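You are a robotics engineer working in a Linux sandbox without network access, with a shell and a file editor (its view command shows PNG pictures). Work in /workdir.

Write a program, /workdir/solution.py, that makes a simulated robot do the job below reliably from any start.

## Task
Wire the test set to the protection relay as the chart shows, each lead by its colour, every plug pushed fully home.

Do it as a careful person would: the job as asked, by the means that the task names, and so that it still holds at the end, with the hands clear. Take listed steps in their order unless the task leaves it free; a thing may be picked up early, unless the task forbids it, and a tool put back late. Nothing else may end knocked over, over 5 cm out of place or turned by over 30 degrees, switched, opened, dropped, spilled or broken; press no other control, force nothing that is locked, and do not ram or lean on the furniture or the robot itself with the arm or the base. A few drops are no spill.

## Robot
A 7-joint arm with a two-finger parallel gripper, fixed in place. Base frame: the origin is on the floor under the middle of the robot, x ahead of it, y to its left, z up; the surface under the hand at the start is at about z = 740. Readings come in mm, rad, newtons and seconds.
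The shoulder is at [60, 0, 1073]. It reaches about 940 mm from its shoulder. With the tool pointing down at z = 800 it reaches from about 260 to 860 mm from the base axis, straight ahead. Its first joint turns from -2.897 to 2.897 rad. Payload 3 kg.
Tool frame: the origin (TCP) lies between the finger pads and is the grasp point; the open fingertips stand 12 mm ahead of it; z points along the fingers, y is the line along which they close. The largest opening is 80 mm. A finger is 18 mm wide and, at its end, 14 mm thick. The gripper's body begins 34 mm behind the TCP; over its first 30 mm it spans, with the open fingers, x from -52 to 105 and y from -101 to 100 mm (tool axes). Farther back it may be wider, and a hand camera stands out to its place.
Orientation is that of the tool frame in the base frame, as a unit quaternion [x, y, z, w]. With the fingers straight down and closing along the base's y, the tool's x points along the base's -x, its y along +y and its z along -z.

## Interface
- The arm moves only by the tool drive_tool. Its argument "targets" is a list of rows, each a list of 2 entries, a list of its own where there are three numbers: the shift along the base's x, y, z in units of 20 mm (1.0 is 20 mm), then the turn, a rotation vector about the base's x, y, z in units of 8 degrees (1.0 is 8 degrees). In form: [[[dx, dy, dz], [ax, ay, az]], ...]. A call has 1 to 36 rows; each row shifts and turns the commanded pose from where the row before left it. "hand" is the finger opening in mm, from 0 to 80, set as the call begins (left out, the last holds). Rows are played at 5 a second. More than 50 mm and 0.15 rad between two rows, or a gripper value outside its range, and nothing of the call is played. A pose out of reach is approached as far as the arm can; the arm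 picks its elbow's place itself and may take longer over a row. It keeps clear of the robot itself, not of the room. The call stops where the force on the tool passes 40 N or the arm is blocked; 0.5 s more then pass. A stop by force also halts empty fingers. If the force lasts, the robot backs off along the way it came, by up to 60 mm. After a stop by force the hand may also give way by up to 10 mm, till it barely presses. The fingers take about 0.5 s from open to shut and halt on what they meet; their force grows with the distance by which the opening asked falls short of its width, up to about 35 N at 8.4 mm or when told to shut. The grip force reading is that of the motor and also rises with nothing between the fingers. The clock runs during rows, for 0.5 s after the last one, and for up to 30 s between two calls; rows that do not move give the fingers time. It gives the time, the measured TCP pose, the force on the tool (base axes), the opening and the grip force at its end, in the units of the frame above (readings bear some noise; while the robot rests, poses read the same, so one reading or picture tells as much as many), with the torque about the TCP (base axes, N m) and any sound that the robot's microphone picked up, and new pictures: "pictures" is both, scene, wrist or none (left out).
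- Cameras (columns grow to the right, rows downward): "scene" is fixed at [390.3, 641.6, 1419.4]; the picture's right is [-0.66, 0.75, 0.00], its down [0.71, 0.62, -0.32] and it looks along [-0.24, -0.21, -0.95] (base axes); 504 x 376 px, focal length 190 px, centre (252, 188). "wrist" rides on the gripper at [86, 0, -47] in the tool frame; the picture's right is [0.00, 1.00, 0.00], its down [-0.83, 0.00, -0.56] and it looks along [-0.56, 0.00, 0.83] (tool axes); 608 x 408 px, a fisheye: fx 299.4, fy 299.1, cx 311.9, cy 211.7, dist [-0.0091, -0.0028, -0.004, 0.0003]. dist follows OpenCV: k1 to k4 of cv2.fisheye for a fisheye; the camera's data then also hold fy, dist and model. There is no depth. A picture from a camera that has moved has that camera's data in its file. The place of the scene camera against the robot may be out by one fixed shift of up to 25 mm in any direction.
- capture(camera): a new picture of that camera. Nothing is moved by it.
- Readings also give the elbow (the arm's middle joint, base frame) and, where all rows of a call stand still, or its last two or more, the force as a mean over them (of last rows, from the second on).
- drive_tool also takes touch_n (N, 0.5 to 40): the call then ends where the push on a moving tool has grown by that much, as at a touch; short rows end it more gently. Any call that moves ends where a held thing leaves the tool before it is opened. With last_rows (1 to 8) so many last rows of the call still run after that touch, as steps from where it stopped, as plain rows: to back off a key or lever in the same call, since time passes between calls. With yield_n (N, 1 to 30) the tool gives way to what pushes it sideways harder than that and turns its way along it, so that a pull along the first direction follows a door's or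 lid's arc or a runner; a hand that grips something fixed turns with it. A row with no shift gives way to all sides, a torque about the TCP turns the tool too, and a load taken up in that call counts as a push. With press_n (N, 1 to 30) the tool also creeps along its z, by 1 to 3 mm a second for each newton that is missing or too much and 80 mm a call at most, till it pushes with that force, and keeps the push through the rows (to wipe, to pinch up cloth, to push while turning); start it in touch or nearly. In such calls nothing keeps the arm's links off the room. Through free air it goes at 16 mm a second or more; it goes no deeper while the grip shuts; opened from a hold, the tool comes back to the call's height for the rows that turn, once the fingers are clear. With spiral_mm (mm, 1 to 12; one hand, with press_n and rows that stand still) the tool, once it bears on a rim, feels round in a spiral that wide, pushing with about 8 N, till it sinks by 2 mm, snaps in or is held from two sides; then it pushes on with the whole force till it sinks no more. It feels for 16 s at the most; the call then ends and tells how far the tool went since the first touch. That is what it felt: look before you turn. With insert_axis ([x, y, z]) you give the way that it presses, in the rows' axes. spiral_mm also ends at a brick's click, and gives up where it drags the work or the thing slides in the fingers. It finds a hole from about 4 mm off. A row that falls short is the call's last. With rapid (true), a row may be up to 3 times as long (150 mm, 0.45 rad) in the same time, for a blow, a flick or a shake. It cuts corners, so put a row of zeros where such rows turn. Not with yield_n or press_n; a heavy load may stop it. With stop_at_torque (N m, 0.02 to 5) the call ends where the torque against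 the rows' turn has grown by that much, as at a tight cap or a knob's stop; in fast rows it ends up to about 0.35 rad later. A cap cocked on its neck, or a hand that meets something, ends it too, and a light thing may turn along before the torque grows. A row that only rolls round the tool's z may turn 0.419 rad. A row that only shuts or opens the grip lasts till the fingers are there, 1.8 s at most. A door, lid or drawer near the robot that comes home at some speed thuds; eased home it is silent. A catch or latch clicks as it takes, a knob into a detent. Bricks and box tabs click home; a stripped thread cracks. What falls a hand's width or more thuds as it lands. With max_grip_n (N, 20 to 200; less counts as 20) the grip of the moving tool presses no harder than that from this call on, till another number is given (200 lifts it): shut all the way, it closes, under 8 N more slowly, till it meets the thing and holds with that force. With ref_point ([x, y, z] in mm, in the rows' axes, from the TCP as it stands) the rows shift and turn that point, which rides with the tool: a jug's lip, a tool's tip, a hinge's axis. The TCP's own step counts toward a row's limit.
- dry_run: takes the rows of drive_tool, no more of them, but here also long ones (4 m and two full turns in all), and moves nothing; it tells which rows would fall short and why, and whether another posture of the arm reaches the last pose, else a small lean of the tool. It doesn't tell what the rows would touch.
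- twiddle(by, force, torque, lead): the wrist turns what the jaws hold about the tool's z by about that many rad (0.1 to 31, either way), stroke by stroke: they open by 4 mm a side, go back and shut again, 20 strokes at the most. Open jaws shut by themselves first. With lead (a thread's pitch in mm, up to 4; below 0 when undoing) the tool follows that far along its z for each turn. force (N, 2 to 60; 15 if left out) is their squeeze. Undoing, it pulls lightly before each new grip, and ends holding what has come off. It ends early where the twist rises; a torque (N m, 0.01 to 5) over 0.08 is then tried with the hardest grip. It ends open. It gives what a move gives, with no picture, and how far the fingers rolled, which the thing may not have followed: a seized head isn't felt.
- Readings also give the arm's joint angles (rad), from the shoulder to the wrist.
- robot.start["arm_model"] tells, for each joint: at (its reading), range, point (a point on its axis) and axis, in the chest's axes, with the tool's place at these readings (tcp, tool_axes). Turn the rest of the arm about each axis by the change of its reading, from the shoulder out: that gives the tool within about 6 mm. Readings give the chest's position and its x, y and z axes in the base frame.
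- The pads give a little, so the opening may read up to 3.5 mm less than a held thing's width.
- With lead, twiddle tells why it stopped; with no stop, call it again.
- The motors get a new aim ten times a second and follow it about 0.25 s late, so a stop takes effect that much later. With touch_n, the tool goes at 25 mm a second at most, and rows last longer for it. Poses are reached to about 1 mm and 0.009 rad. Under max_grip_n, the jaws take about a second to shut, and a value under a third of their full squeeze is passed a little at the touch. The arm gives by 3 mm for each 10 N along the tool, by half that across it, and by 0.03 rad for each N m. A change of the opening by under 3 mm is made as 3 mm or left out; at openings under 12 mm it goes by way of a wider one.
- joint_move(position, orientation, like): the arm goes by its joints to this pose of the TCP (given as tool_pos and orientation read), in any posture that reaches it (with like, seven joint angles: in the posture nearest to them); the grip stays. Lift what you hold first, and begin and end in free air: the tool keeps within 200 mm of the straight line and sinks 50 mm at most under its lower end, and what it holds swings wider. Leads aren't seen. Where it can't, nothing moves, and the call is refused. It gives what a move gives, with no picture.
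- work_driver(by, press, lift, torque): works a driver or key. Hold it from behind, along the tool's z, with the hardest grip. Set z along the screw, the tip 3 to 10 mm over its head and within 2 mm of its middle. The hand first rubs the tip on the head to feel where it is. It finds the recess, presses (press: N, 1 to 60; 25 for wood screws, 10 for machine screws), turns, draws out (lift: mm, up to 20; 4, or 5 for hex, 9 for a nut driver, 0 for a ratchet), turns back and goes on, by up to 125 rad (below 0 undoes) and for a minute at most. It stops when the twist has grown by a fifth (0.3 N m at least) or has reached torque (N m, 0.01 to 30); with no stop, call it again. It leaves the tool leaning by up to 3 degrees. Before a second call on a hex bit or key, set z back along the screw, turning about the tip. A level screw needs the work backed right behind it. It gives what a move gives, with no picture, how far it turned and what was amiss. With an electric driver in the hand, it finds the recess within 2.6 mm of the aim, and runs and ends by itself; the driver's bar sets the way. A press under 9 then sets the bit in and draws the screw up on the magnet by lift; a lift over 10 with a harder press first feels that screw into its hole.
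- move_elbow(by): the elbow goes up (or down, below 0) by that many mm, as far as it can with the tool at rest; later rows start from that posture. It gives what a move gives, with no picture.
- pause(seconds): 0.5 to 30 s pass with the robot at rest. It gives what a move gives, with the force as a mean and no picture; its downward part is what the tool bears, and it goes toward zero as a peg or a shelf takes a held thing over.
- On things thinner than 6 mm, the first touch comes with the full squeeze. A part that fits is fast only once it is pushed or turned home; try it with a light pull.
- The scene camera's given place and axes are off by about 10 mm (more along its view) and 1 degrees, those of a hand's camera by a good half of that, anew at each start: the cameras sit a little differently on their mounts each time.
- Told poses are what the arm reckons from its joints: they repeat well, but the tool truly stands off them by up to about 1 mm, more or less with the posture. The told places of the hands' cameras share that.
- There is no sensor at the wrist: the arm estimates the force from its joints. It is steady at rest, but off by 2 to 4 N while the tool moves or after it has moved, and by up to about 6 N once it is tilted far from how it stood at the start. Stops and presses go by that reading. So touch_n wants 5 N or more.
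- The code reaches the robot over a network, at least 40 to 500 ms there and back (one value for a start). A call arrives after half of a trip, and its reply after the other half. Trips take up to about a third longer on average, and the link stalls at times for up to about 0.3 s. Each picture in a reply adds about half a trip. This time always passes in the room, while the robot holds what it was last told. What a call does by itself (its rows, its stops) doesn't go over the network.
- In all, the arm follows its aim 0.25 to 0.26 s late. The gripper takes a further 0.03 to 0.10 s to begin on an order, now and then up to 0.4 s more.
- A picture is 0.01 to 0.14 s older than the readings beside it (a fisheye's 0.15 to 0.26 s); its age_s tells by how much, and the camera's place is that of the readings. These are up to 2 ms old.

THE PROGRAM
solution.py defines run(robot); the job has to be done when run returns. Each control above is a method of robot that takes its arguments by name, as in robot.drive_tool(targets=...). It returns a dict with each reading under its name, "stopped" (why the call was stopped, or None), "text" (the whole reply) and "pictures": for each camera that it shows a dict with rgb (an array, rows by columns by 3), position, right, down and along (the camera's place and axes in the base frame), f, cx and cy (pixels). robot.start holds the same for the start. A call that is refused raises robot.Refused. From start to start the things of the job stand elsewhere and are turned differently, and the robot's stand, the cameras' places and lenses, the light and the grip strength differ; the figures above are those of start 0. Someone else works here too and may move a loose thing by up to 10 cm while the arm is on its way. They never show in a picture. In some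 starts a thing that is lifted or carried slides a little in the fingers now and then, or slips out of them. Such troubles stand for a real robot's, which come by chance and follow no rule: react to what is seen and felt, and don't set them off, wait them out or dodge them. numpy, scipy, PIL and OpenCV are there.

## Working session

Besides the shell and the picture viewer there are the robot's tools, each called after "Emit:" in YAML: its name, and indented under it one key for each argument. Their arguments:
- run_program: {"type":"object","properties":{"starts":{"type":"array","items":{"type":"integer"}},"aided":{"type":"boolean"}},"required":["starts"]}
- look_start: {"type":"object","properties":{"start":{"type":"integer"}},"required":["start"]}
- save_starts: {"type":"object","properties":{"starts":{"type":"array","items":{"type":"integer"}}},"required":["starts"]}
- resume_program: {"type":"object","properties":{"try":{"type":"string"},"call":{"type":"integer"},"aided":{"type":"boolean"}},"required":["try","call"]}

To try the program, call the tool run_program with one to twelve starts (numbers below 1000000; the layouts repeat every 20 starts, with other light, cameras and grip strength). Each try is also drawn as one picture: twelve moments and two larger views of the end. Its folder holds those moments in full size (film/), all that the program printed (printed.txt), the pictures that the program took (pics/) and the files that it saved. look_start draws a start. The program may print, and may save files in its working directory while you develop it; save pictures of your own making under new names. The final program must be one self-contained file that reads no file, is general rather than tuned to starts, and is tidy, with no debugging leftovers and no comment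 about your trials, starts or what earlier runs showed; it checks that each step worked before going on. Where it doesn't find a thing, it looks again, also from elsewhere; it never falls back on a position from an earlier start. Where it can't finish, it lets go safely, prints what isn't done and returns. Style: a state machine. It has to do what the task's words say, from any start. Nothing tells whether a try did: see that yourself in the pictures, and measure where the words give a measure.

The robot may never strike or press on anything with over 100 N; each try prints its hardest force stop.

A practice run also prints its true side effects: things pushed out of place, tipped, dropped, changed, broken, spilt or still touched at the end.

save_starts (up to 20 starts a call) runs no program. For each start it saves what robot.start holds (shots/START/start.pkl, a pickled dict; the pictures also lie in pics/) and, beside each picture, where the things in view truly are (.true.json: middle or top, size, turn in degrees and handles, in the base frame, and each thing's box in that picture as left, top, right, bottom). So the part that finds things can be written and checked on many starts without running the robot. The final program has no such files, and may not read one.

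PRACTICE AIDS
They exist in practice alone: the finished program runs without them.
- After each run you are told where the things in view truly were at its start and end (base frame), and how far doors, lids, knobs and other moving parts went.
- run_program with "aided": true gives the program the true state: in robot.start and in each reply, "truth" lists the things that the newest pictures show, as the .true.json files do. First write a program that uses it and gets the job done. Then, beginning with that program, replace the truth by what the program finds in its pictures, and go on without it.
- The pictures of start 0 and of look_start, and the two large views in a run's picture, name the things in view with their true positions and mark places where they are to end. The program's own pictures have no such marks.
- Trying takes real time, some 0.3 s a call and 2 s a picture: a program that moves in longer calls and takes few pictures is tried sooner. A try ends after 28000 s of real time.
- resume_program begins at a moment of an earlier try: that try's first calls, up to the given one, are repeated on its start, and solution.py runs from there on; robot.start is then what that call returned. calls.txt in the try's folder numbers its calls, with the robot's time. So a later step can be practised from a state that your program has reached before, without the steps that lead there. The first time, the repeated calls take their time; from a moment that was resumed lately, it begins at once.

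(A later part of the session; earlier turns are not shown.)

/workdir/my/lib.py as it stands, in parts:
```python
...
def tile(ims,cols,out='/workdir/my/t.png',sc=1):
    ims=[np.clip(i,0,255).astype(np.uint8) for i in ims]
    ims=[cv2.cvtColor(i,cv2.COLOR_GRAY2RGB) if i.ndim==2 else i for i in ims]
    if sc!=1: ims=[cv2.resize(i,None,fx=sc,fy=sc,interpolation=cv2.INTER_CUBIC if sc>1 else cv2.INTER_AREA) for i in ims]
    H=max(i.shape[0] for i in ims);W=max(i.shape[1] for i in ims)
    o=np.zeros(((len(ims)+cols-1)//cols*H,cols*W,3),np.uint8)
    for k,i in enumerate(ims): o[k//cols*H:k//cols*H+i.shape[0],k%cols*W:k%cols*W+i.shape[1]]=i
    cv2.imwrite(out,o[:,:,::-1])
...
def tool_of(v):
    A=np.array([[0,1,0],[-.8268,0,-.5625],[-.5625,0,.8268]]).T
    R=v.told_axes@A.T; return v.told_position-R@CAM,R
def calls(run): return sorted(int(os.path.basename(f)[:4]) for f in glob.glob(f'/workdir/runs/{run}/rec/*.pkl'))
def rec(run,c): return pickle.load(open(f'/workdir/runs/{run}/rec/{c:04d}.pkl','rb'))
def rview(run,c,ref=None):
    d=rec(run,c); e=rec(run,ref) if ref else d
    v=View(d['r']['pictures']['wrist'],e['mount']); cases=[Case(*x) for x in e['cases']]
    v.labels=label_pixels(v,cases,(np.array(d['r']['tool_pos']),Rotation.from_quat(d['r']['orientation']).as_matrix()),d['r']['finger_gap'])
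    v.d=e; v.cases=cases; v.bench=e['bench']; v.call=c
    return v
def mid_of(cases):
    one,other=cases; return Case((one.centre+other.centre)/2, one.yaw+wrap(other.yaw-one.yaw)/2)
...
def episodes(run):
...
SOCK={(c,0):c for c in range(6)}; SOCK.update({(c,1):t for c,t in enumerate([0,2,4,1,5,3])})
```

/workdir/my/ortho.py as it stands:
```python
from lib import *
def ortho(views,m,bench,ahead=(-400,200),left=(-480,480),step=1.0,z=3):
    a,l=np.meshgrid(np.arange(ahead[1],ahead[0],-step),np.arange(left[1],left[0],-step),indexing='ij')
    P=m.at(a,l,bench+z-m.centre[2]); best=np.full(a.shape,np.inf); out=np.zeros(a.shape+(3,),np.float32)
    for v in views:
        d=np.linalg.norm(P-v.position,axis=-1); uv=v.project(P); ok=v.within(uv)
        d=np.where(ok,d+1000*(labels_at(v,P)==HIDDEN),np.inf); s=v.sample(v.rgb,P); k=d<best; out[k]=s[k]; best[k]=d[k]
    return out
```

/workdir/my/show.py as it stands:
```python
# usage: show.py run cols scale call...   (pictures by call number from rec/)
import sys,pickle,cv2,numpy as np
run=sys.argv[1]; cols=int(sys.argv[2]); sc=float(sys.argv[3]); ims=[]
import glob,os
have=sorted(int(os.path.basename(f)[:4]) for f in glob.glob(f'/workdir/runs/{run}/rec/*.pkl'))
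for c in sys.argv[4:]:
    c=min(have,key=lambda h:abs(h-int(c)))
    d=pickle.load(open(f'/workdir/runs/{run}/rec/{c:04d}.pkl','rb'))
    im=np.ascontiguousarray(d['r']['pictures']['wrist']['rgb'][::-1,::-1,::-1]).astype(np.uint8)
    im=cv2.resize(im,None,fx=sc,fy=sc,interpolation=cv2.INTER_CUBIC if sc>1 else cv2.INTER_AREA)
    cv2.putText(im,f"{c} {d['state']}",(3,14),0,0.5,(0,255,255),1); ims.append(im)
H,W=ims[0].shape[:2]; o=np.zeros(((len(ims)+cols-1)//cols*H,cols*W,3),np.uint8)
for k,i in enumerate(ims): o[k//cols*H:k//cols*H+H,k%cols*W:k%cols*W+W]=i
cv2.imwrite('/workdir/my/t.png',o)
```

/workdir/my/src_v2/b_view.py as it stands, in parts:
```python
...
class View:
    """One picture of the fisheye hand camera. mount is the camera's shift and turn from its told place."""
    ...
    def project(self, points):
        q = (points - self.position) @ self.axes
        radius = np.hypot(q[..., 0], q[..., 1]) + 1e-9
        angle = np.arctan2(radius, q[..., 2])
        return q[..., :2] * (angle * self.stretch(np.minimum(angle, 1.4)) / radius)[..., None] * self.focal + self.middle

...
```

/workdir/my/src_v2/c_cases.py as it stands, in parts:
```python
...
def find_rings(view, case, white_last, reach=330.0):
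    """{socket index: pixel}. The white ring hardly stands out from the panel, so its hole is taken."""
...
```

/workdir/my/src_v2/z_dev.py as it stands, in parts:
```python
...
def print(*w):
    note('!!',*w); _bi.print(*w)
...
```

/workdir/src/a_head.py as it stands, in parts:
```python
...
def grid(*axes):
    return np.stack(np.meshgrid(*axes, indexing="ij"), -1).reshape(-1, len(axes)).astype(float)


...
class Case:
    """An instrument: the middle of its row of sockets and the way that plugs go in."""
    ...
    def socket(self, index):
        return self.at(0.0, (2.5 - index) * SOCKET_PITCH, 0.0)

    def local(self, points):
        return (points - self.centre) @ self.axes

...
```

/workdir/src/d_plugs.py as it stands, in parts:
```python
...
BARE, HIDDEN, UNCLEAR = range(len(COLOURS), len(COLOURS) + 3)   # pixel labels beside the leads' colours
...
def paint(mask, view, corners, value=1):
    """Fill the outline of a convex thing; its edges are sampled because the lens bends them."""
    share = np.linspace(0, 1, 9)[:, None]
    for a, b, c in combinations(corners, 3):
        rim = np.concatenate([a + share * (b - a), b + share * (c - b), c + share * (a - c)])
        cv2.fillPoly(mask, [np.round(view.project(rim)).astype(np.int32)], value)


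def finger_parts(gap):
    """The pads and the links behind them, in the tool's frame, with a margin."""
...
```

View /workdir/my/t.png

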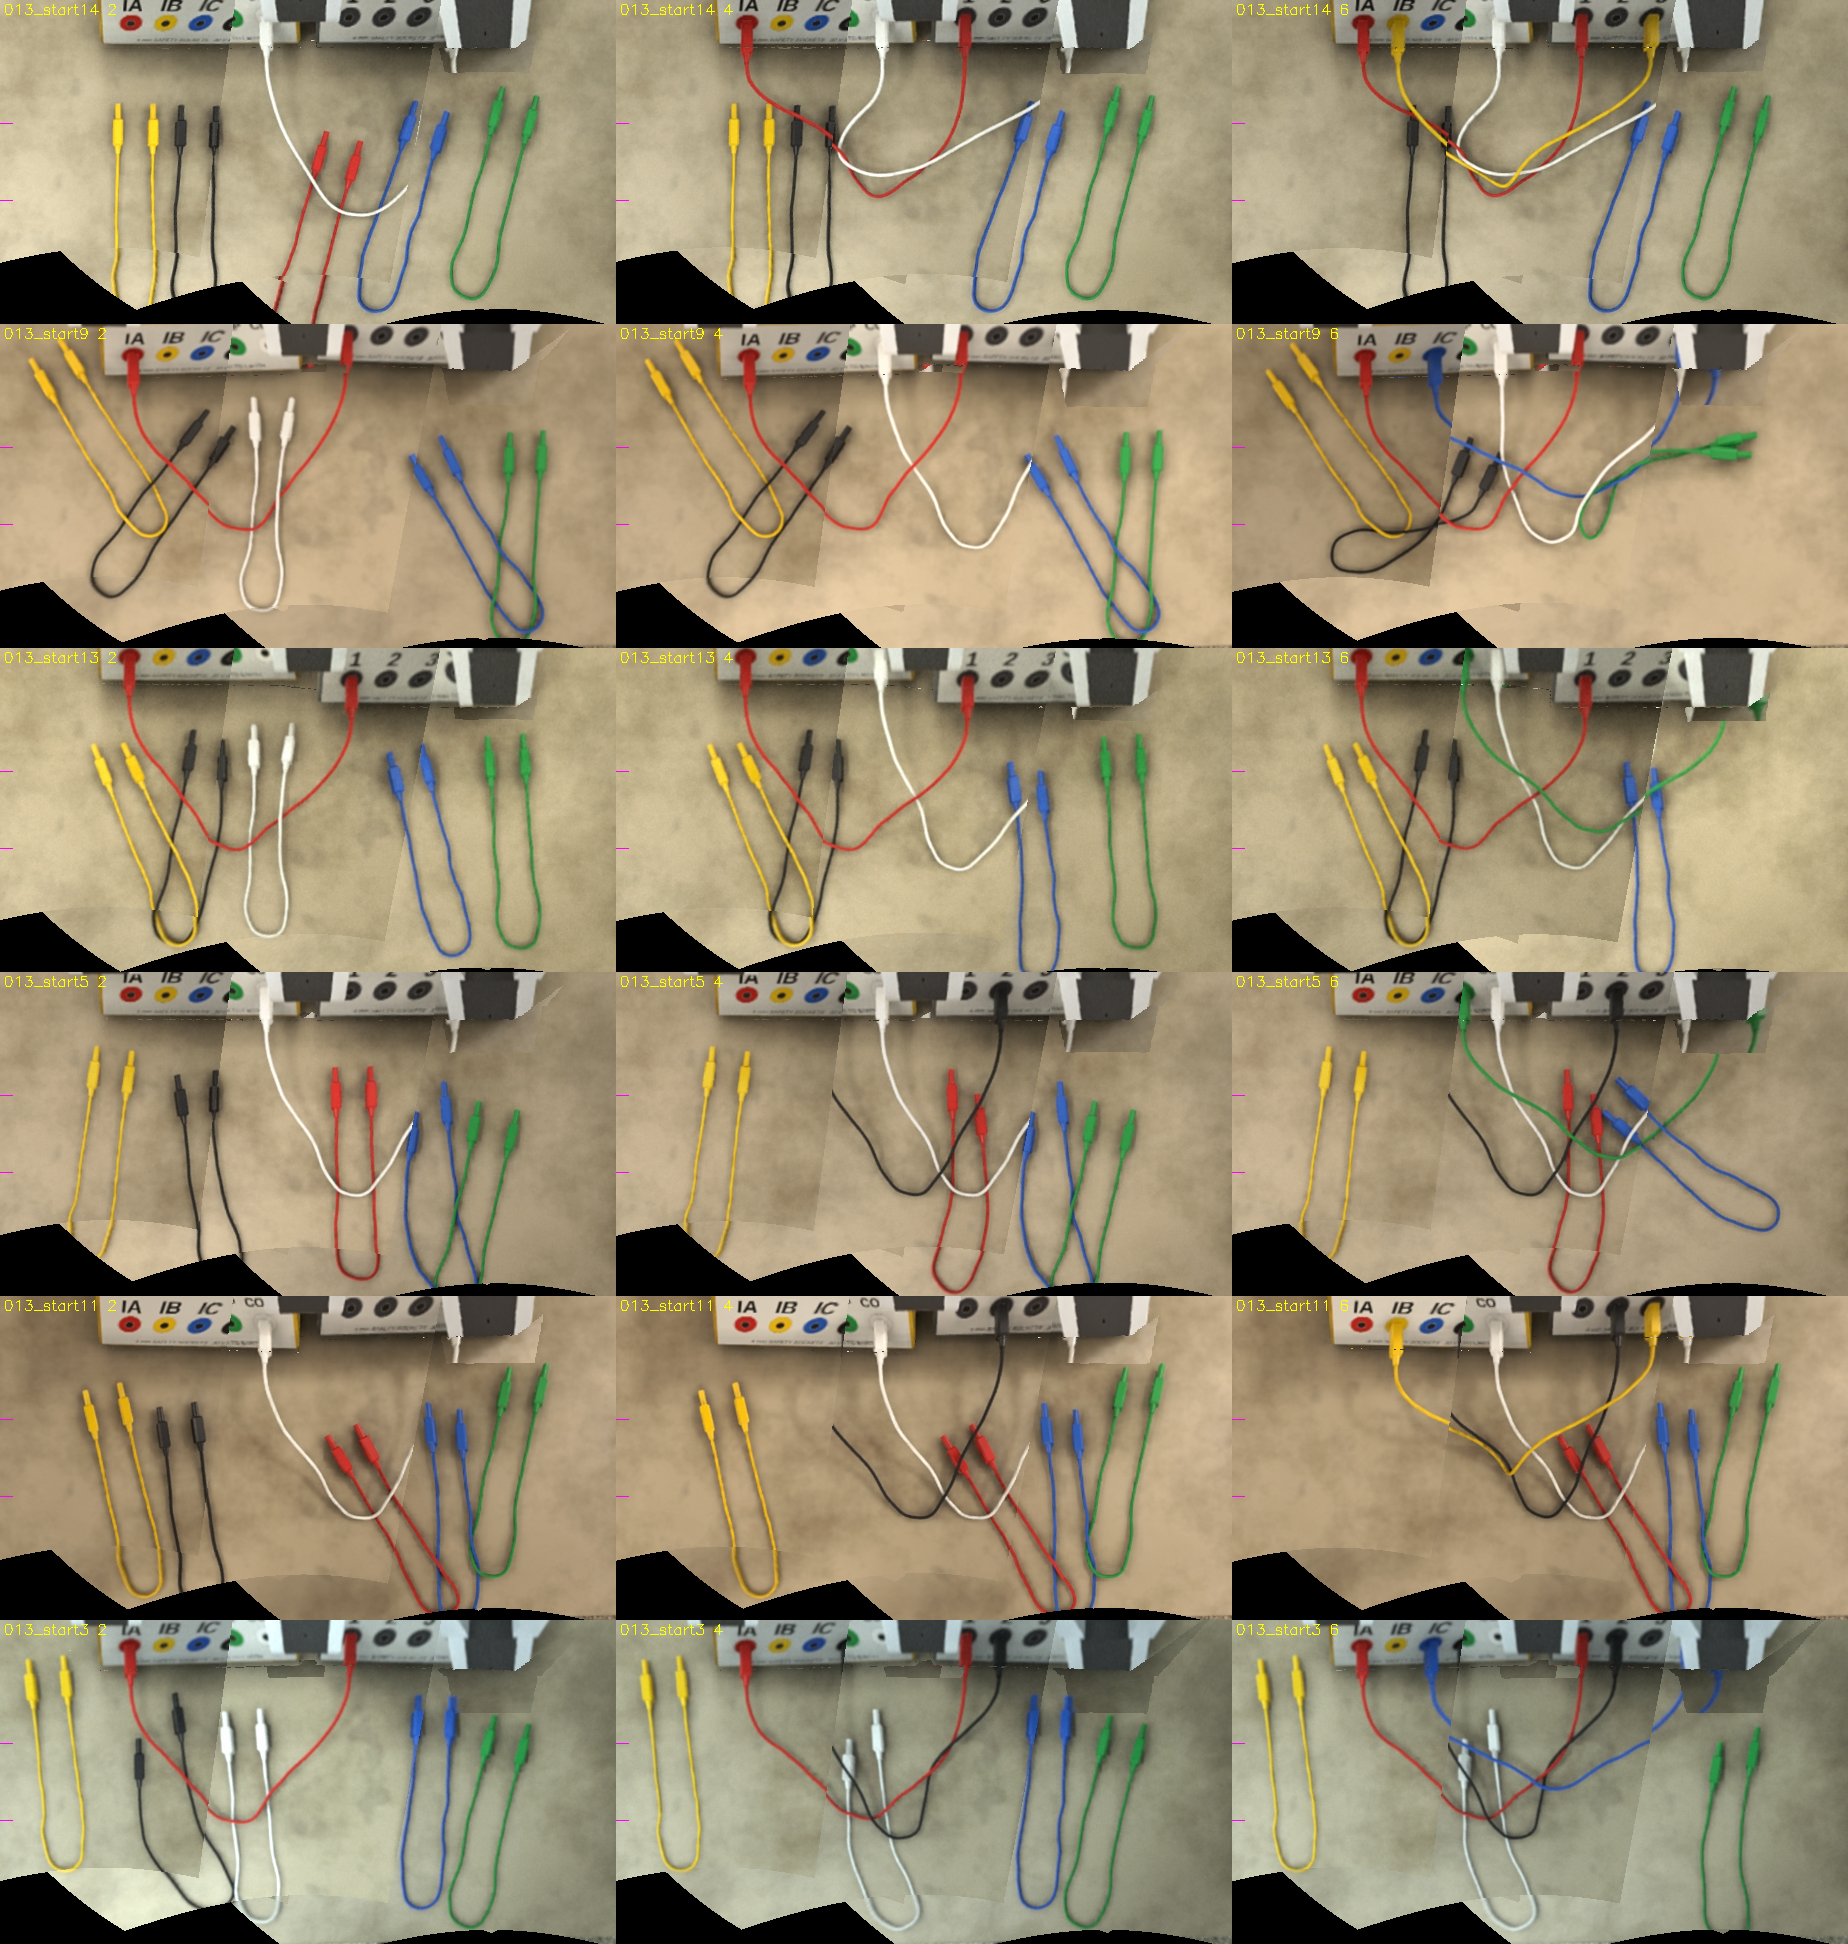

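```bash
cd /workdir/my; cat > t22.py <<'E'
from ortho import *
for run in ('013_start15','013_start9','013_start12'):
    vs=[rview(run,c) for c in calls(run) if rec(run,c)['state'] in('survey',)][:40]
    m=mid_of(vs[0].cases)
    vs=[v for v in vs if m.local(v.position)[1]<-100]
    print(run,[(v.call,m.local(v.position).round().tolist()) for v in vs][:12])
run='013_start15'
vs=[rview(run,c) for c in (17,31,44,45)]; m=mid_of(vs[0].cases)
ims=[]
for z in (10,35,60):
    for v in vs[1:3]:
        im=np.ascontiguousarray(ortho([v],m,v.bench,ahead=(-400,200),left=(-700,-300),step=1.2,z=z).astype(np.uint8)); cv2.putText(im,f'{v.call} z{z}',(3,14),0,0.5,(255,255,0),1)
        for l in (-400,-450,-500): cv2.line(im,(int((-300-l)/1.2),0),(int((-300-l)/1.2),500),(255,0,255),1)
        for a in (0,-100,-200,-300): cv2.line(im,(0,int((200-a)/1.2)),(20,int((200-a)/1.2)),(255,0,255),1)
        ims.append(im)
tile(ims,6)
E
rm -f t.png; python3 t22.py; cd ..; sed -n 18,32p runs/013_start8/notes.txt | cut -c1-220; tail -22 runs/013_start13/notes.txt | cut -c1-200
```

```text
[16 42s] green [-109.0, -243.0, -40.0] -4 match 0.92 cost 0.2 True
[16 42s] white [-80.0, 38.0, -38.0] -12 match 0.92 cost 0.2 False
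[16 42s] white [-70.0, 81.0, -38.0] -12 match 0.87 cost 0.2 False
[16 42s] look_closely
[17 51s] black None [-79.7 205.5 -39.3] yaw -2 pitch 0 match 0.89 along -10.0 skew 0 tilt 12.0 gap 20 cost 0.1 pull 0
[17 51s] grasp
[20 58s] short 0.3 gap 20.0 [0.4, 0.2, 0.5]
[21 58s] STOP stopped in row 1: the force on the tool passed its limit at 40 N (the readings are from after the stop); the commanded pose is now the measured one [-1.1, 1.9, 1.0]
[21 59s] shut 11.6
[21 59s] put_down
[21 59s] to [-145.  204.  -39.] 0
[22 59s] STOP stopped in row 4: the held thing left the tool; the commanded pose is now the measured one [1.3, -0.1, 0.2]
[22 60s] left [38. 39. 39.] 11.6 [1.3, -0.1, 0.2]
[23 63s] let_go
[25 66s] survey
[303 771s] touch [-15.6  -0.6  -0.7] end [ 5.  -1.9  2.2] snap True gap 11.5 [0.3, 0.6, -0.6]
[303 771s] let_go
[305 774s] survey
[305 774s] inspect
[307 778s] (0, 0) -1.6 0.84
[307 778s] (1, 0) -1.3 0.79
[307 778s] (2, 0) -1.2 0.78
[307 778s] (3, 0) 0.0 0.77
[307 778s] (4, 0) -0.6 0.83
[307 778s] (5, 0) -0.3 0.8
[309 783s] (0, 1) -3.0 0.79
[309 783s] (1, 1) -4.0 0.72
[309 783s] (2, 1) -4.9 0.72
[309 783s] (3, 1) 1.1 0.69
[309 783s] (4, 1) -5.8 0.71
[309 783s] (5, 1) -4.2 0.72
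[309 783s] press
[314 791s] pressed (3, 1) False [ 1.7 -0.9 -0.3]
[316 794s] press
[316 794s] review
[316 794s] finish
[317 796s] !! All six leads are wired as the chart shows, every plug home.Traceback (most recent call last):
  File "/workdir/my/t22.py", line 3, in <module>
    vs=[rview(run,c) for c in calls(run) if rec(run,c)['state'] in('survey',)][:40]
        ~~~~~^^^^^^^
  File "/workdir/my/lib.py", line 24, in rview
    v.labels=label_pixels(v,cases,(np.array(d['r']['tool_pos']),Rotation.from_quat(d['r']['orientation']).as_matrix()),d['r']['finger_gap'])
                                            ~~~~~~^^^^^^^^^^^^
KeyError: 'tool_pos'
```

View /workdir/my/t.png

```text
The path /workdir/my/t.png does not exist. Please provide a valid path.
```

```bash
cd /workdir/my; sed -i "s/if rec(run,c)\['state'\] in('survey',)\]/if rec(run,c)['state'] in('survey',) and 'tool_pos' in rec(run,c)['r']]/" t22.py; rm -f t.png; python3 t22.py | cut -c1-400; cd ..; sed -n 6,20p runs/013_start8/notes.txt | cut -c1-120; sed -n 33,60p runs/013_start8/notes.txt | cut -c1-150
```

```text
013_start15 [(14, [-240.0, -242.0, 230.0]), (28, [-240.0, -242.0, 230.0]), (44, [-241.0, -242.0, 231.0]), (54, [-242.0, -192.0, 151.0]), (71, [-240.0, -242.0, 230.0]), (83, [-240.0, -241.0, 230.0]), (95, [-240.0, -243.0, 232.0]), (110, [-240.0, -242.0, 230.0]), (124, [-239.0, -241.0, 230.0]), (138, [-240.0, -242.0, 230.0]), (139, [-135.0, -106.0, 231.0]), (143, [-325.0, -107.0, 230.0])]
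013_start9 [(15, [-240.0, -241.0, 226.0]), (29, [-240.0, -241.0, 227.0]), (41, [-240.0, -242.0, 226.0]), (55, [-240.0, -242.0, 226.0]), (71, [-240.0, -241.0, 227.0]), (83, [-240.0, -241.0, 226.0]), (97, [-240.0, -241.0, 226.0]), (109, [-240.0, -242.0, 226.0]), (123, [-241.0, -242.0, 226.0]), (136, [-240.0, -242.0, 227.0]), (148, [-189.0, -137.0, 104.0]), (162, [-239.0, -241.0, 227.0])]
013_start12 [(15, [-238.0, -243.0, 219.0]), (27, [-237.0, -244.0, 221.0]), (41, [-236.0, -243.0, 220.0]), (55, [-237.0, -243.0, 221.0]), (68, [-237.0, -243.0, 220.0]), (80, [-237.0, -243.0, 220.0]), (96, [-237.0, -244.0, 219.0]), (102, [-237.0, -243.0, 221.0]), (118, [-237.0, -243.0, 220.0])]
[7 20s] touch_bench
[12 32s] bench seen 740.0 felt 740.8 [-0.5, 1.2, 1.0]
[13 34s] survey
[16 42s] red [-128.0, -21.0, -40.0] 18 match 0.94 cost 0.3 False
[16 42s] red [-114.0, -64.0, -40.0] 18 match 0.94 cost 0.3 False
[16 42s] yellow [-62.0, 293.0, -40.0] 6 match 0.88 cost 0.2 False
[16 42s] yellow [-66.0, 338.0, -40.0] 6 match 0.87 cost 0.2 False
[16 42s] blue [-67.0, -145.0, -40.0] 11 match 0.94 cost 0.2 False
[16 42s] blue [-68.0, -187.0, -40.0] 10 match 0.92 cost 0.2 False
[16 42s] black [-81.0, 161.0, -39.0] -2 match 0.90 cost 0.1 False
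[16 42s] black [-80.0, 206.0, -39.0] -2 match 0.89 cost 0.1 False
[16 42s] green [-113.0, -287.0, -40.0] -7 match 0.94 cost 0.2 True
[16 42s] green [-109.0, -243.0, -40.0] -4 match 0.92 cost 0.2 True
[16 42s] white [-80.0, 38.0, -38.0] -12 match 0.92 cost 0.2 False
[16 42s] white [-70.0, 81.0, -38.0] -12 match 0.87 cost 0.2 False
[28 73s] red [-114.0, -64.0, -39.0] 18 match 0.94 cost 0.3 False
[28 73s] red [-129.0, -21.0, -39.0] 18 match 0.94 cost 0.3 False
[28 73s] yellow [-67.0, 337.0, -40.0] 6 match 0.88 cost 0.2 False
[28 73s] yellow [-62.0, 292.0, -40.0] 6 match 0.87 cost 0.2 False
[28 73s] blue [-68.0, -145.0, -39.0] 11 match 0.94 cost 0.2 False
[28 73s] blue [-69.0, -186.0, -40.0] 10 match 0.93 cost 0.2 False
[28 73s] black [-82.0, 204.0, -39.0] -2 match 0.91 cost 0.1 False
[28 73s] black [-81.0, 161.0, -39.0] -2 match 0.88 cost 0.1 False
[28 73s] green [-113.0, -287.0, -40.0] -7 match 0.94 cost 0.2 True
[28 73s] green [-109.0, -242.0, -40.0] -4 match 0.92 cost 0.2 True
[28 73s] white [-80.0, 37.0, -39.0] -12 match 0.91 cost 0.2 False
[28 73s] white [-71.0, 81.0, -38.0] -12 match 0.90 cost 0.2 False
[28 73s] look_closely
[29 82s] black None [-81.3 204.  -39.4] yaw -2 pitch 0 match 0.90 along -10.0 skew 0 tilt 12.0 gap 20 cost 0.1 pull 0
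[29 82s] grasp
[32 89s] short 0.7 gap 20.0 [0.5, 0.7, 0.6]
[33 90s] shut 11.6
[33 90s] put_down
[33 90s] to [-145.  204.  -39.] 0
[34 93s] left [-1.  0. 24.] 11.6 [-0.9, 1.3, 0.4]
[35 95s] let_go
[37 98s] survey
[40 106s] red [-128.0, -21.0, -40.0] 18 match 0.93 cost 0.3 False
[40 106s] red [-114.0, -64.0, -40.0] 18 match 0.93 cost 0.3 False
[40 106s] yellow [-66.0, 337.0, -40.0] 6 match 0.88 cost 0.2 False
[40 106s] yellow [-62.0, 292.0, -39.0] 6 match 0.88 cost 0.2 False
[40 106s] blue [-67.0, -145.0, -40.0] 12 match 0.95 cost 0.2 False
[40 106s] blue [-68.0, -187.0, -40.0] 10 match 0.93 cost 0.2 False
```

View /workdir/my/t.png

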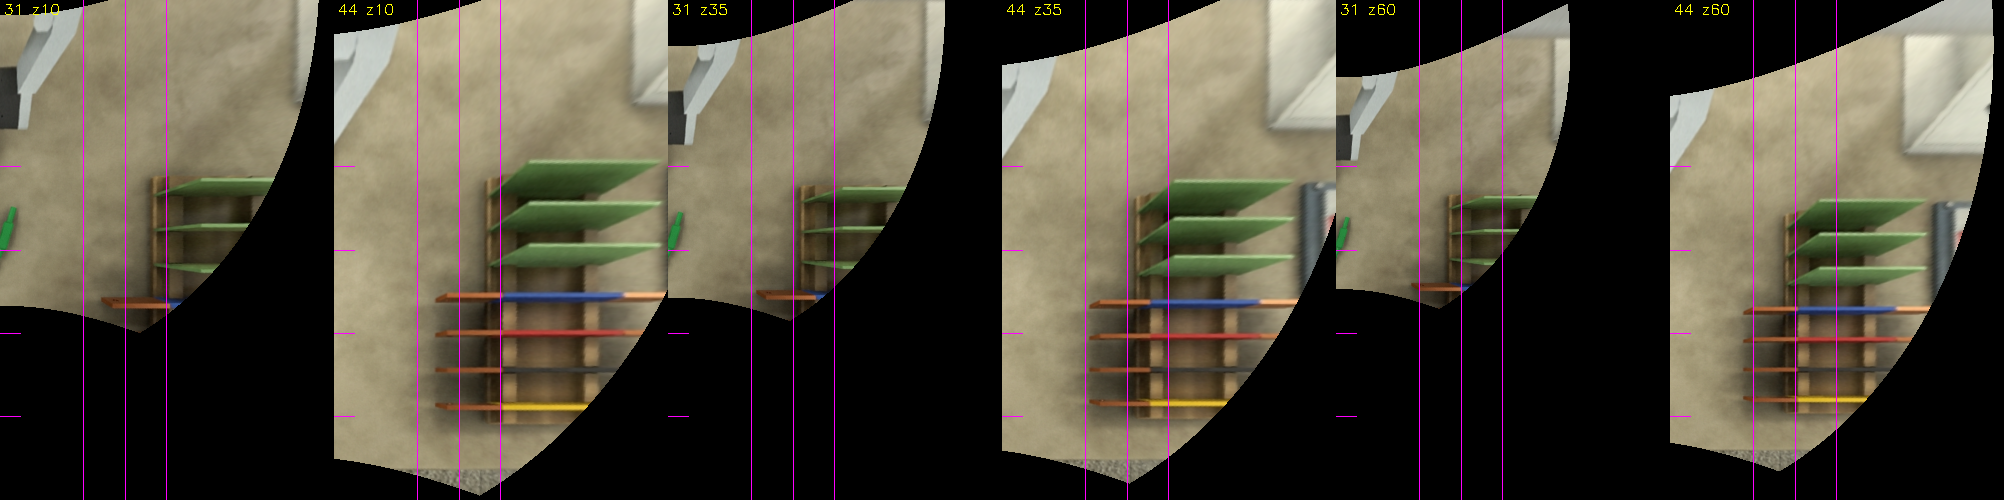

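```bash
cd /workdir; rm -f my/t.png; python3 my/show.py 013_start13 2 1.5 294 308 309 306; ls runs/013_start13/film; cat runs/013_start13/printed.txt | tail -5
```

```text
00_0s.png
01_27s.png
02_66s.png
03_95s.png
04_127s.png
05_196s.png
06_248s.png
07_345s.png
08_432s.png
09_538s.png
10_743s.png
11_796s.png
black lead: the plug did not go home
blue lead: the fingers shut to 0 mm, not on the lead alone
black lead: the hand met something on its way down
All six leads are wired as the chart shows, every plug home.
wall 2351
```

View /workdir/my/t.png

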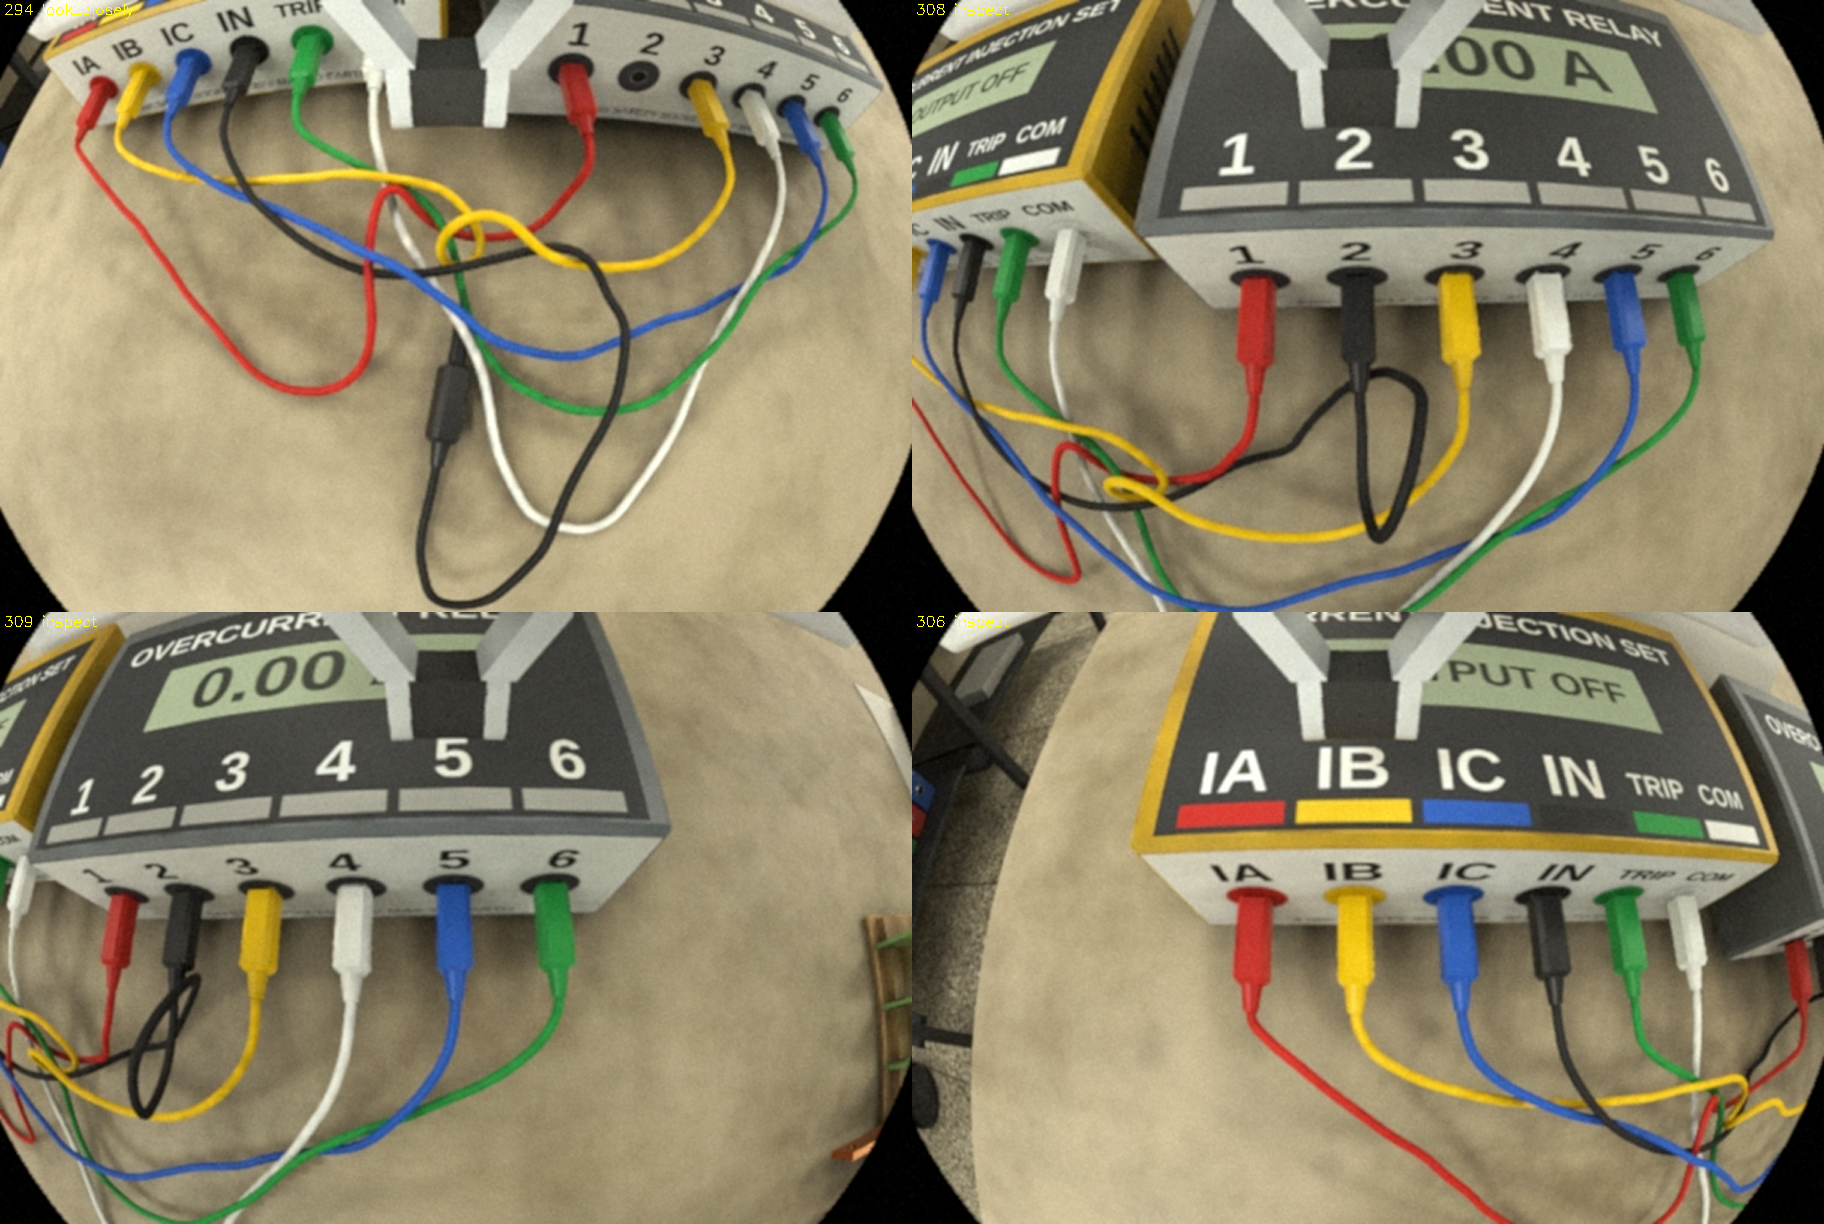

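```bash
cd /workdir/my; cp -r ../src src_v3; cat > t23.py <<'E'
from lib import *
for run in sys.argv[1:]:
    print('==',run)
    for ep in episodes(run)[:22]:
        ds=[rec(run,c) for c in ep[:3]]; d=ds[0]; cases=[Case(*x) for x in d['cases']]
        vs=[View(x['r']['pictures']['wrist'],d['mount']) for x in ds]
        s=''
        for w,case in enumerate(cases):
            free=[SOCK[c,w] for c in range(6) if (c,w) not in d['seated']]
            off=[np.linalg.norm(px-v.project(case.socket(i)))*np.linalg.norm(case.socket(i)-v.position)/v.focal[0] for v in vs for i,px in find_rings(v,case,w==0,420).items() if i in free]
            s+=f" | free {len(free)} found {len(off)} med {np.median(off) if off else -1:.1f} max {max(off) if off else -1:.1f}"
        print(ep[0],s)
E
python3 t23.py 013_start13 013_start7 013_start10 013_start15 013_start3 2>&1
```

```text
== 013_start13
13  | free 6 found 12 med 0.2 max 0.5 | free 6 found 11 med 0.4 max 0.5
27  | free 5 found 10 med 0.5 max 1.0 | free 6 found 11 med 0.3 max 0.5
41  | free 5 found 10 med 0.2 max 0.4 | free 5 found 8 med 0.2 max 0.3
53  | free 5 found 10 med 0.4 max 0.9 | free 5 found 9 med 0.5 max 0.7
67  | free 5 found 10 med 0.5 max 0.9 | free 4 found 6 med 0.2 max 0.3
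81  | free 4 found 8 med 0.4 max 0.6 | free 4 found 6 med 0.2 max 0.3
95  | free 3 found 6 med 0.3 max 0.4 | free 4 found 6 med 0.3 max 0.4
109  | free 3 found 6 med 0.4 max 0.6 | free 3 found 5 med 1.7 max 2.0
123  | free 3 found 6 med 0.4 max 0.5 | free 2 found 3 med 1.4 max 2.2
135  | free 3 found 6 med 0.4 max 0.5 | free 2 found 3 med 1.7 max 2.3
149  | free 2 found 4 med 0.3 max 0.4 | free 2 found 3 med 1.7 max 2.1
162  | free 2 found 4 med 0.4 max 0.5 | free 2 found 3 med 1.7 max 1.8
182  | free 2 found 4 med 0.7 max 0.7 | free 2 found 4 med 2.3 max 3.3
192  | free 2 found 4 med 0.5 max 0.6 | free 2 found 3 med 2.3 max 2.3
204  | free 2 found 4 med 0.6 max 0.8 | free 2 found 3 med 1.9 max 2.5
218  | free 2 found 4 med 0.5 max 0.7 | free 1 found 2 med 2.7 max 3.0
239  | free 1 found 2 med 0.3 max 0.7 | free 1 found 2 med 2.6 max 2.9
254  | free 0 found 0 med -1.0 max -1.0 | free 1 found 2 med 2.5 max 2.8
266  | free 0 found 0 med -1.0 max -1.0 | free 1 found 2 med 2.9 max 3.4
275  | free 0 found 0 med -1.0 max -1.0 | free 1 found 2 med 2.7 max 2.9
291  | free 0 found 0 med -1.0 max -1.0 | free 1 found 2 med 2.6 max 2.7
== 013_start7
14  | free 6 found 11 med 2.0 max 2.8 | free 6 found 11 med 1.1 max 3.5
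28  | free 6 found 11 med 1.4 max 2.0 | free 5 found 9 med 1.1 max 2.9
42  | free 5 found 10 med 1.0 max 1.4 | free 5 found 9 med 1.1 max 2.0
56  | free 4 found 8 med 1.3 max 1.9 | free 5 found 9 med 1.1 max 2.7
73  | free 4 found 8 med 1.5 max 2.0 | free 5 found 9 med 1.6 max 2.9
84  | free 4 found 8 med 1.2 max 2.1 | free 5 found 9 med 1.2 max 3.1
94  | free 4 found 8 med 1.0 max 1.7 | free 5 found 9 med 1.4 max 2.6
106  | free 4 found 8 med 1.3 max 1.9 | free 5 found 9 med 1.5 max 2.9
120  | free 4 found 8 med 1.2 max 2.0 | free 4 found 7 med 1.4 max 2.9
135  | free 4 found 8 med 1.6 max 1.9 | free 3 found 6 med 1.1 max 2.8
149  | free 3 found 6 med 1.2 max 1.7 | free 3 found 6 med 1.0 max 2.7
161  | free 3 found 6 med 1.4 max 2.1 | free 3 found 6 med 1.5 max 3.1
171  | free 3 found 6 med 1.2 max 2.2 | free 3 found 6 med 1.3 max 3.5
182  | free 3 found 6 med 1.4 max 1.9 | free 3 found 6 med 1.3 max 2.9
194  | free 3 found 2 med 2.9 max 4.1 | free 3 found 6 med 3.1 max 3.7
202  | free 3 found 3 med 2.7 max 3.3 | free 3 found 6 med 3.5 max 3.7
225  | free 3 found 9 med 1.6 max 1.9 | free 3 found 6 med 2.5 max 2.8
244  | free 3 found 6 med 1.5 max 1.7 | free 3 found 9 med 1.7 max 2.4
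263  | free 3 found 5 med 1.2 max 2.7 | free 3 found 0 med -1.0 max -1.0
278  | free 3 found 7 med 2.4 max 2.7 | free 3 found 0 med -1.0 max -1.0
296  | free 3 found 8 med 1.3 max 1.5 | free 3 found 0 med -1.0 max -1.0
314  | free 3 found 6 med 1.3 max 1.8 | free 3 found 0 med -1.0 max -1.0
== 013_start10
14  | free 6 found 11 med 0.3 max 0.6 | free 6 found 11 med 0.5 max 1.2
29  | free 6 found 12 med 0.5 max 0.7 | free 5 found 9 med 2.3 max 2.9
43  | free 5 found 10 med 0.6 max 1.0 | free 5 found 9 med 2.3 max 3.3
55  | free 5 found 10 med 0.5 max 0.7 | free 5 found 10 med 1.6 max 2.9
69  | free 5 found 10 med 0.4 max 0.6 | free 4 found 7 med 2.1 max 2.8
83  | free 4 found 8 med 0.6 max 0.7 | free 4 found 7 med 2.5 max 2.7
95  | free 4 found 8 med 0.4 max 0.6 | free 4 found 8 med 1.9 max 3.2
111  | free 4 found 8 med 1.0 max 1.6 | free 3 found 6 med 1.9 max 2.6
125  | free 3 found 6 med 0.8 max 1.4 | free 3 found 5 med 1.8 max 2.8
139  | free 2 found 4 med 0.6 max 0.7 | free 3 found 5 med 2.4 max 2.7
153  | free 2 found 4 med 0.8 max 1.0 | free 2 found 3 med 2.0 max 2.6
167  | free 2 found 4 med 0.8 max 0.8 | free 1 found 2 med 2.0 max 3.2
179  | free 2 found 4 med 0.8 max 0.9 | free 1 found 2 med 2.1 max 3.1
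194  | free 1 found 2 med 0.7 max 0.9 | free 1 found 2 med 1.9 max 3.0
206  | free 1 found 2 med 0.7 max 0.7 | free 1 found 2 med 1.9 max 3.1
226  | free 1 found 2 med 0.8 max 1.0 | free 0 found 0 med -1.0 max -1.0
240  | free 1 found 2 med 0.7 max 0.7 | free 0 found 0 med -1.0 max -1.0
== 013_start15
14  | free 6 found 11 med 0.3 max 0.5 | free 6 found 10 med 0.3 max 0.5
28  | free 6 found 11 med 0.4 max 0.6 | free 5 found 9 med 0.3 max 0.5
42  | free 5 found 9 med 0.4 max 0.6 | free 5 found 9 med 0.2 max 0.4
54  | free 5 found 7 med 0.6 max 1.2 | free 5 found 0 med -1.0 max -1.0
69  | free 4 found 8 med 0.4 max 0.6 | free 5 found 0 med -1.0 max -1.0
81  | free 4 found 8 med 0.3 max 0.5 | free 5 found 0 med -1.0 max -1.0
95  | free 4 found 8 med 0.2 max 0.5 | free 5 found 0 med -1.0 max -1.0
110  | free 4 found 8 med 0.3 max 0.5 | free 5 found 0 med -1.0 max -1.0
124  | free 4 found 8 med 0.6 max 0.7 | free 5 found 1 med 5.0 max 5.0
136  | free 4 found 8 med 0.6 max 1.1 | free 5 found 1 med 6.0 max 6.0
156  | free 4 found 8 med 0.3 max 0.5 | free 5 found 1 med 5.8 max 5.8
171  | free 3 found 6 med 0.3 max 0.5 | free 5 found 1 med 5.6 max 5.6
183  | free 3 found 6 med 1.6 max 2.8 | free 5 found 0 med -1.0 max -1.0
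197  | free 3 found 6 med 0.4 max 0.6 | free 5 found 1 med 5.1 max 5.1
212  | free 3 found 6 med 0.5 max 0.8 | free 5 found 1 med 5.3 max 5.3
223  | free 3 found 6 med 0.8 max 1.0 | free 5 found 0 med -1.0 max -1.0
233  | free 3 found 6 med 0.5 max 0.7 | free 5 found 1 med 5.5 max 5.5
248  | free 2 found 4 med 0.7 max 1.1 | free 5 found 1 med 5.6 max 5.6
266  | free 2 found 4 med 0.6 max 0.8 | free 5 found 1 med 5.0 max 5.0
276  | free 2 found 4 med 0.5 max 0.6 | free 5 found 0 med -1.0 max -1.0
286  | free 2 found 4 med 0.4 max 0.5 | free 5 found 0 med -1.0 max -1.0
296  | free 2 found 4 med 0.5 max 0.6 | free 5 found 0 med -1.0 max -1.0
== 013_start3
20  | free 6 found 12 med 1.1 max 1.6 | free 6 found 11 med 1.3 max 1.8
32  | free 6 found 12 med 1.3 max 1.8 | free 6 found 10 med 1.2 max 1.7
46  | free 5 found 10 med 1.1 max 1.5 | free 6 found 11 med 1.2 max 2.2
61  | free 5 found 10 med 1.2 max 1.5 | free 5 found 8 med 0.9 max 1.3
75  | free 5 found 10 med 1.3 max 1.6 | free 4 found 6 med 1.0 max 1.3
87  | free 5 found 10 med 1.1 max 1.5 | free 4 found 6 med 1.2 max 1.4
102  | free 4 found 8 med 1.1 max 1.4 | free 4 found 6 med 1.0 max 1.6
114  | free 4 found 8 med 1.4 max 1.8 | free 4 found 6 med 1.3 max 1.4
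128  | free 4 found 8 med 1.0 max 1.5 | free 3 found 5 med 1.0 max 1.1
142  | free 3 found 6 med 1.0 max 1.5 | free 3 found 5 med 1.2 max 1.5
156  | free 3 found 6 med 1.0 max 1.2 | free 2 found 3 med 1.4 max 1.8
168  | free 3 found 6 med 1.0 max 1.5 | free 2 found 3 med 0.8 max 1.3
182  | free 2 found 4 med 0.9 max 1.2 | free 2 found 3 med 1.3 max 1.3
197  | free 1 found 2 med 0.8 max 1.6 | free 2 found 3 med 1.2 max 1.5
211  | free 1 found 2 med 0.9 max 1.2 | free 1 found 1 med 1.3 max 1.3
226  | free 1 found 2 med 1.0 max 1.3 | free 0 found 0 med -1.0 max -1.0
238  | free 1 found 2 med 1.4 max 1.8 | free 0 found 0 med -1.0 max -1.0
```

```bash
cd /workdir/my; cat > t24.py <<'E'
from lib import *
ims=[]
for run,c in (('013_start15',7),('013_start15',9),('013_start9',2),('013_start9',14)):
    v=rview(run,c,ref=14 if run.endswith('15') else 15)
    im=v.rgb.copy(); h=v.labels==HIDDEN
    A=np.zeros(h.shape,np.uint8); pos,ax=tool_of(v)
    for part in finger_parts(rec(run,c)['r']['finger_gap'])+[grid([-20, 22], [-105, 105], [-33, -40])]: paint(A,v,pos+part@ax.T)
    e=cv2.morphologyEx(A,cv2.MORPH_GRADIENT,np.ones((2,2)))>0; im[e]=[255,0,255]; ims.append(im[::-1,::-1])
tile(ims,2,sc=1.4)
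E
rm -f t.png; python3 t24.py
```

```text
(no output)
```

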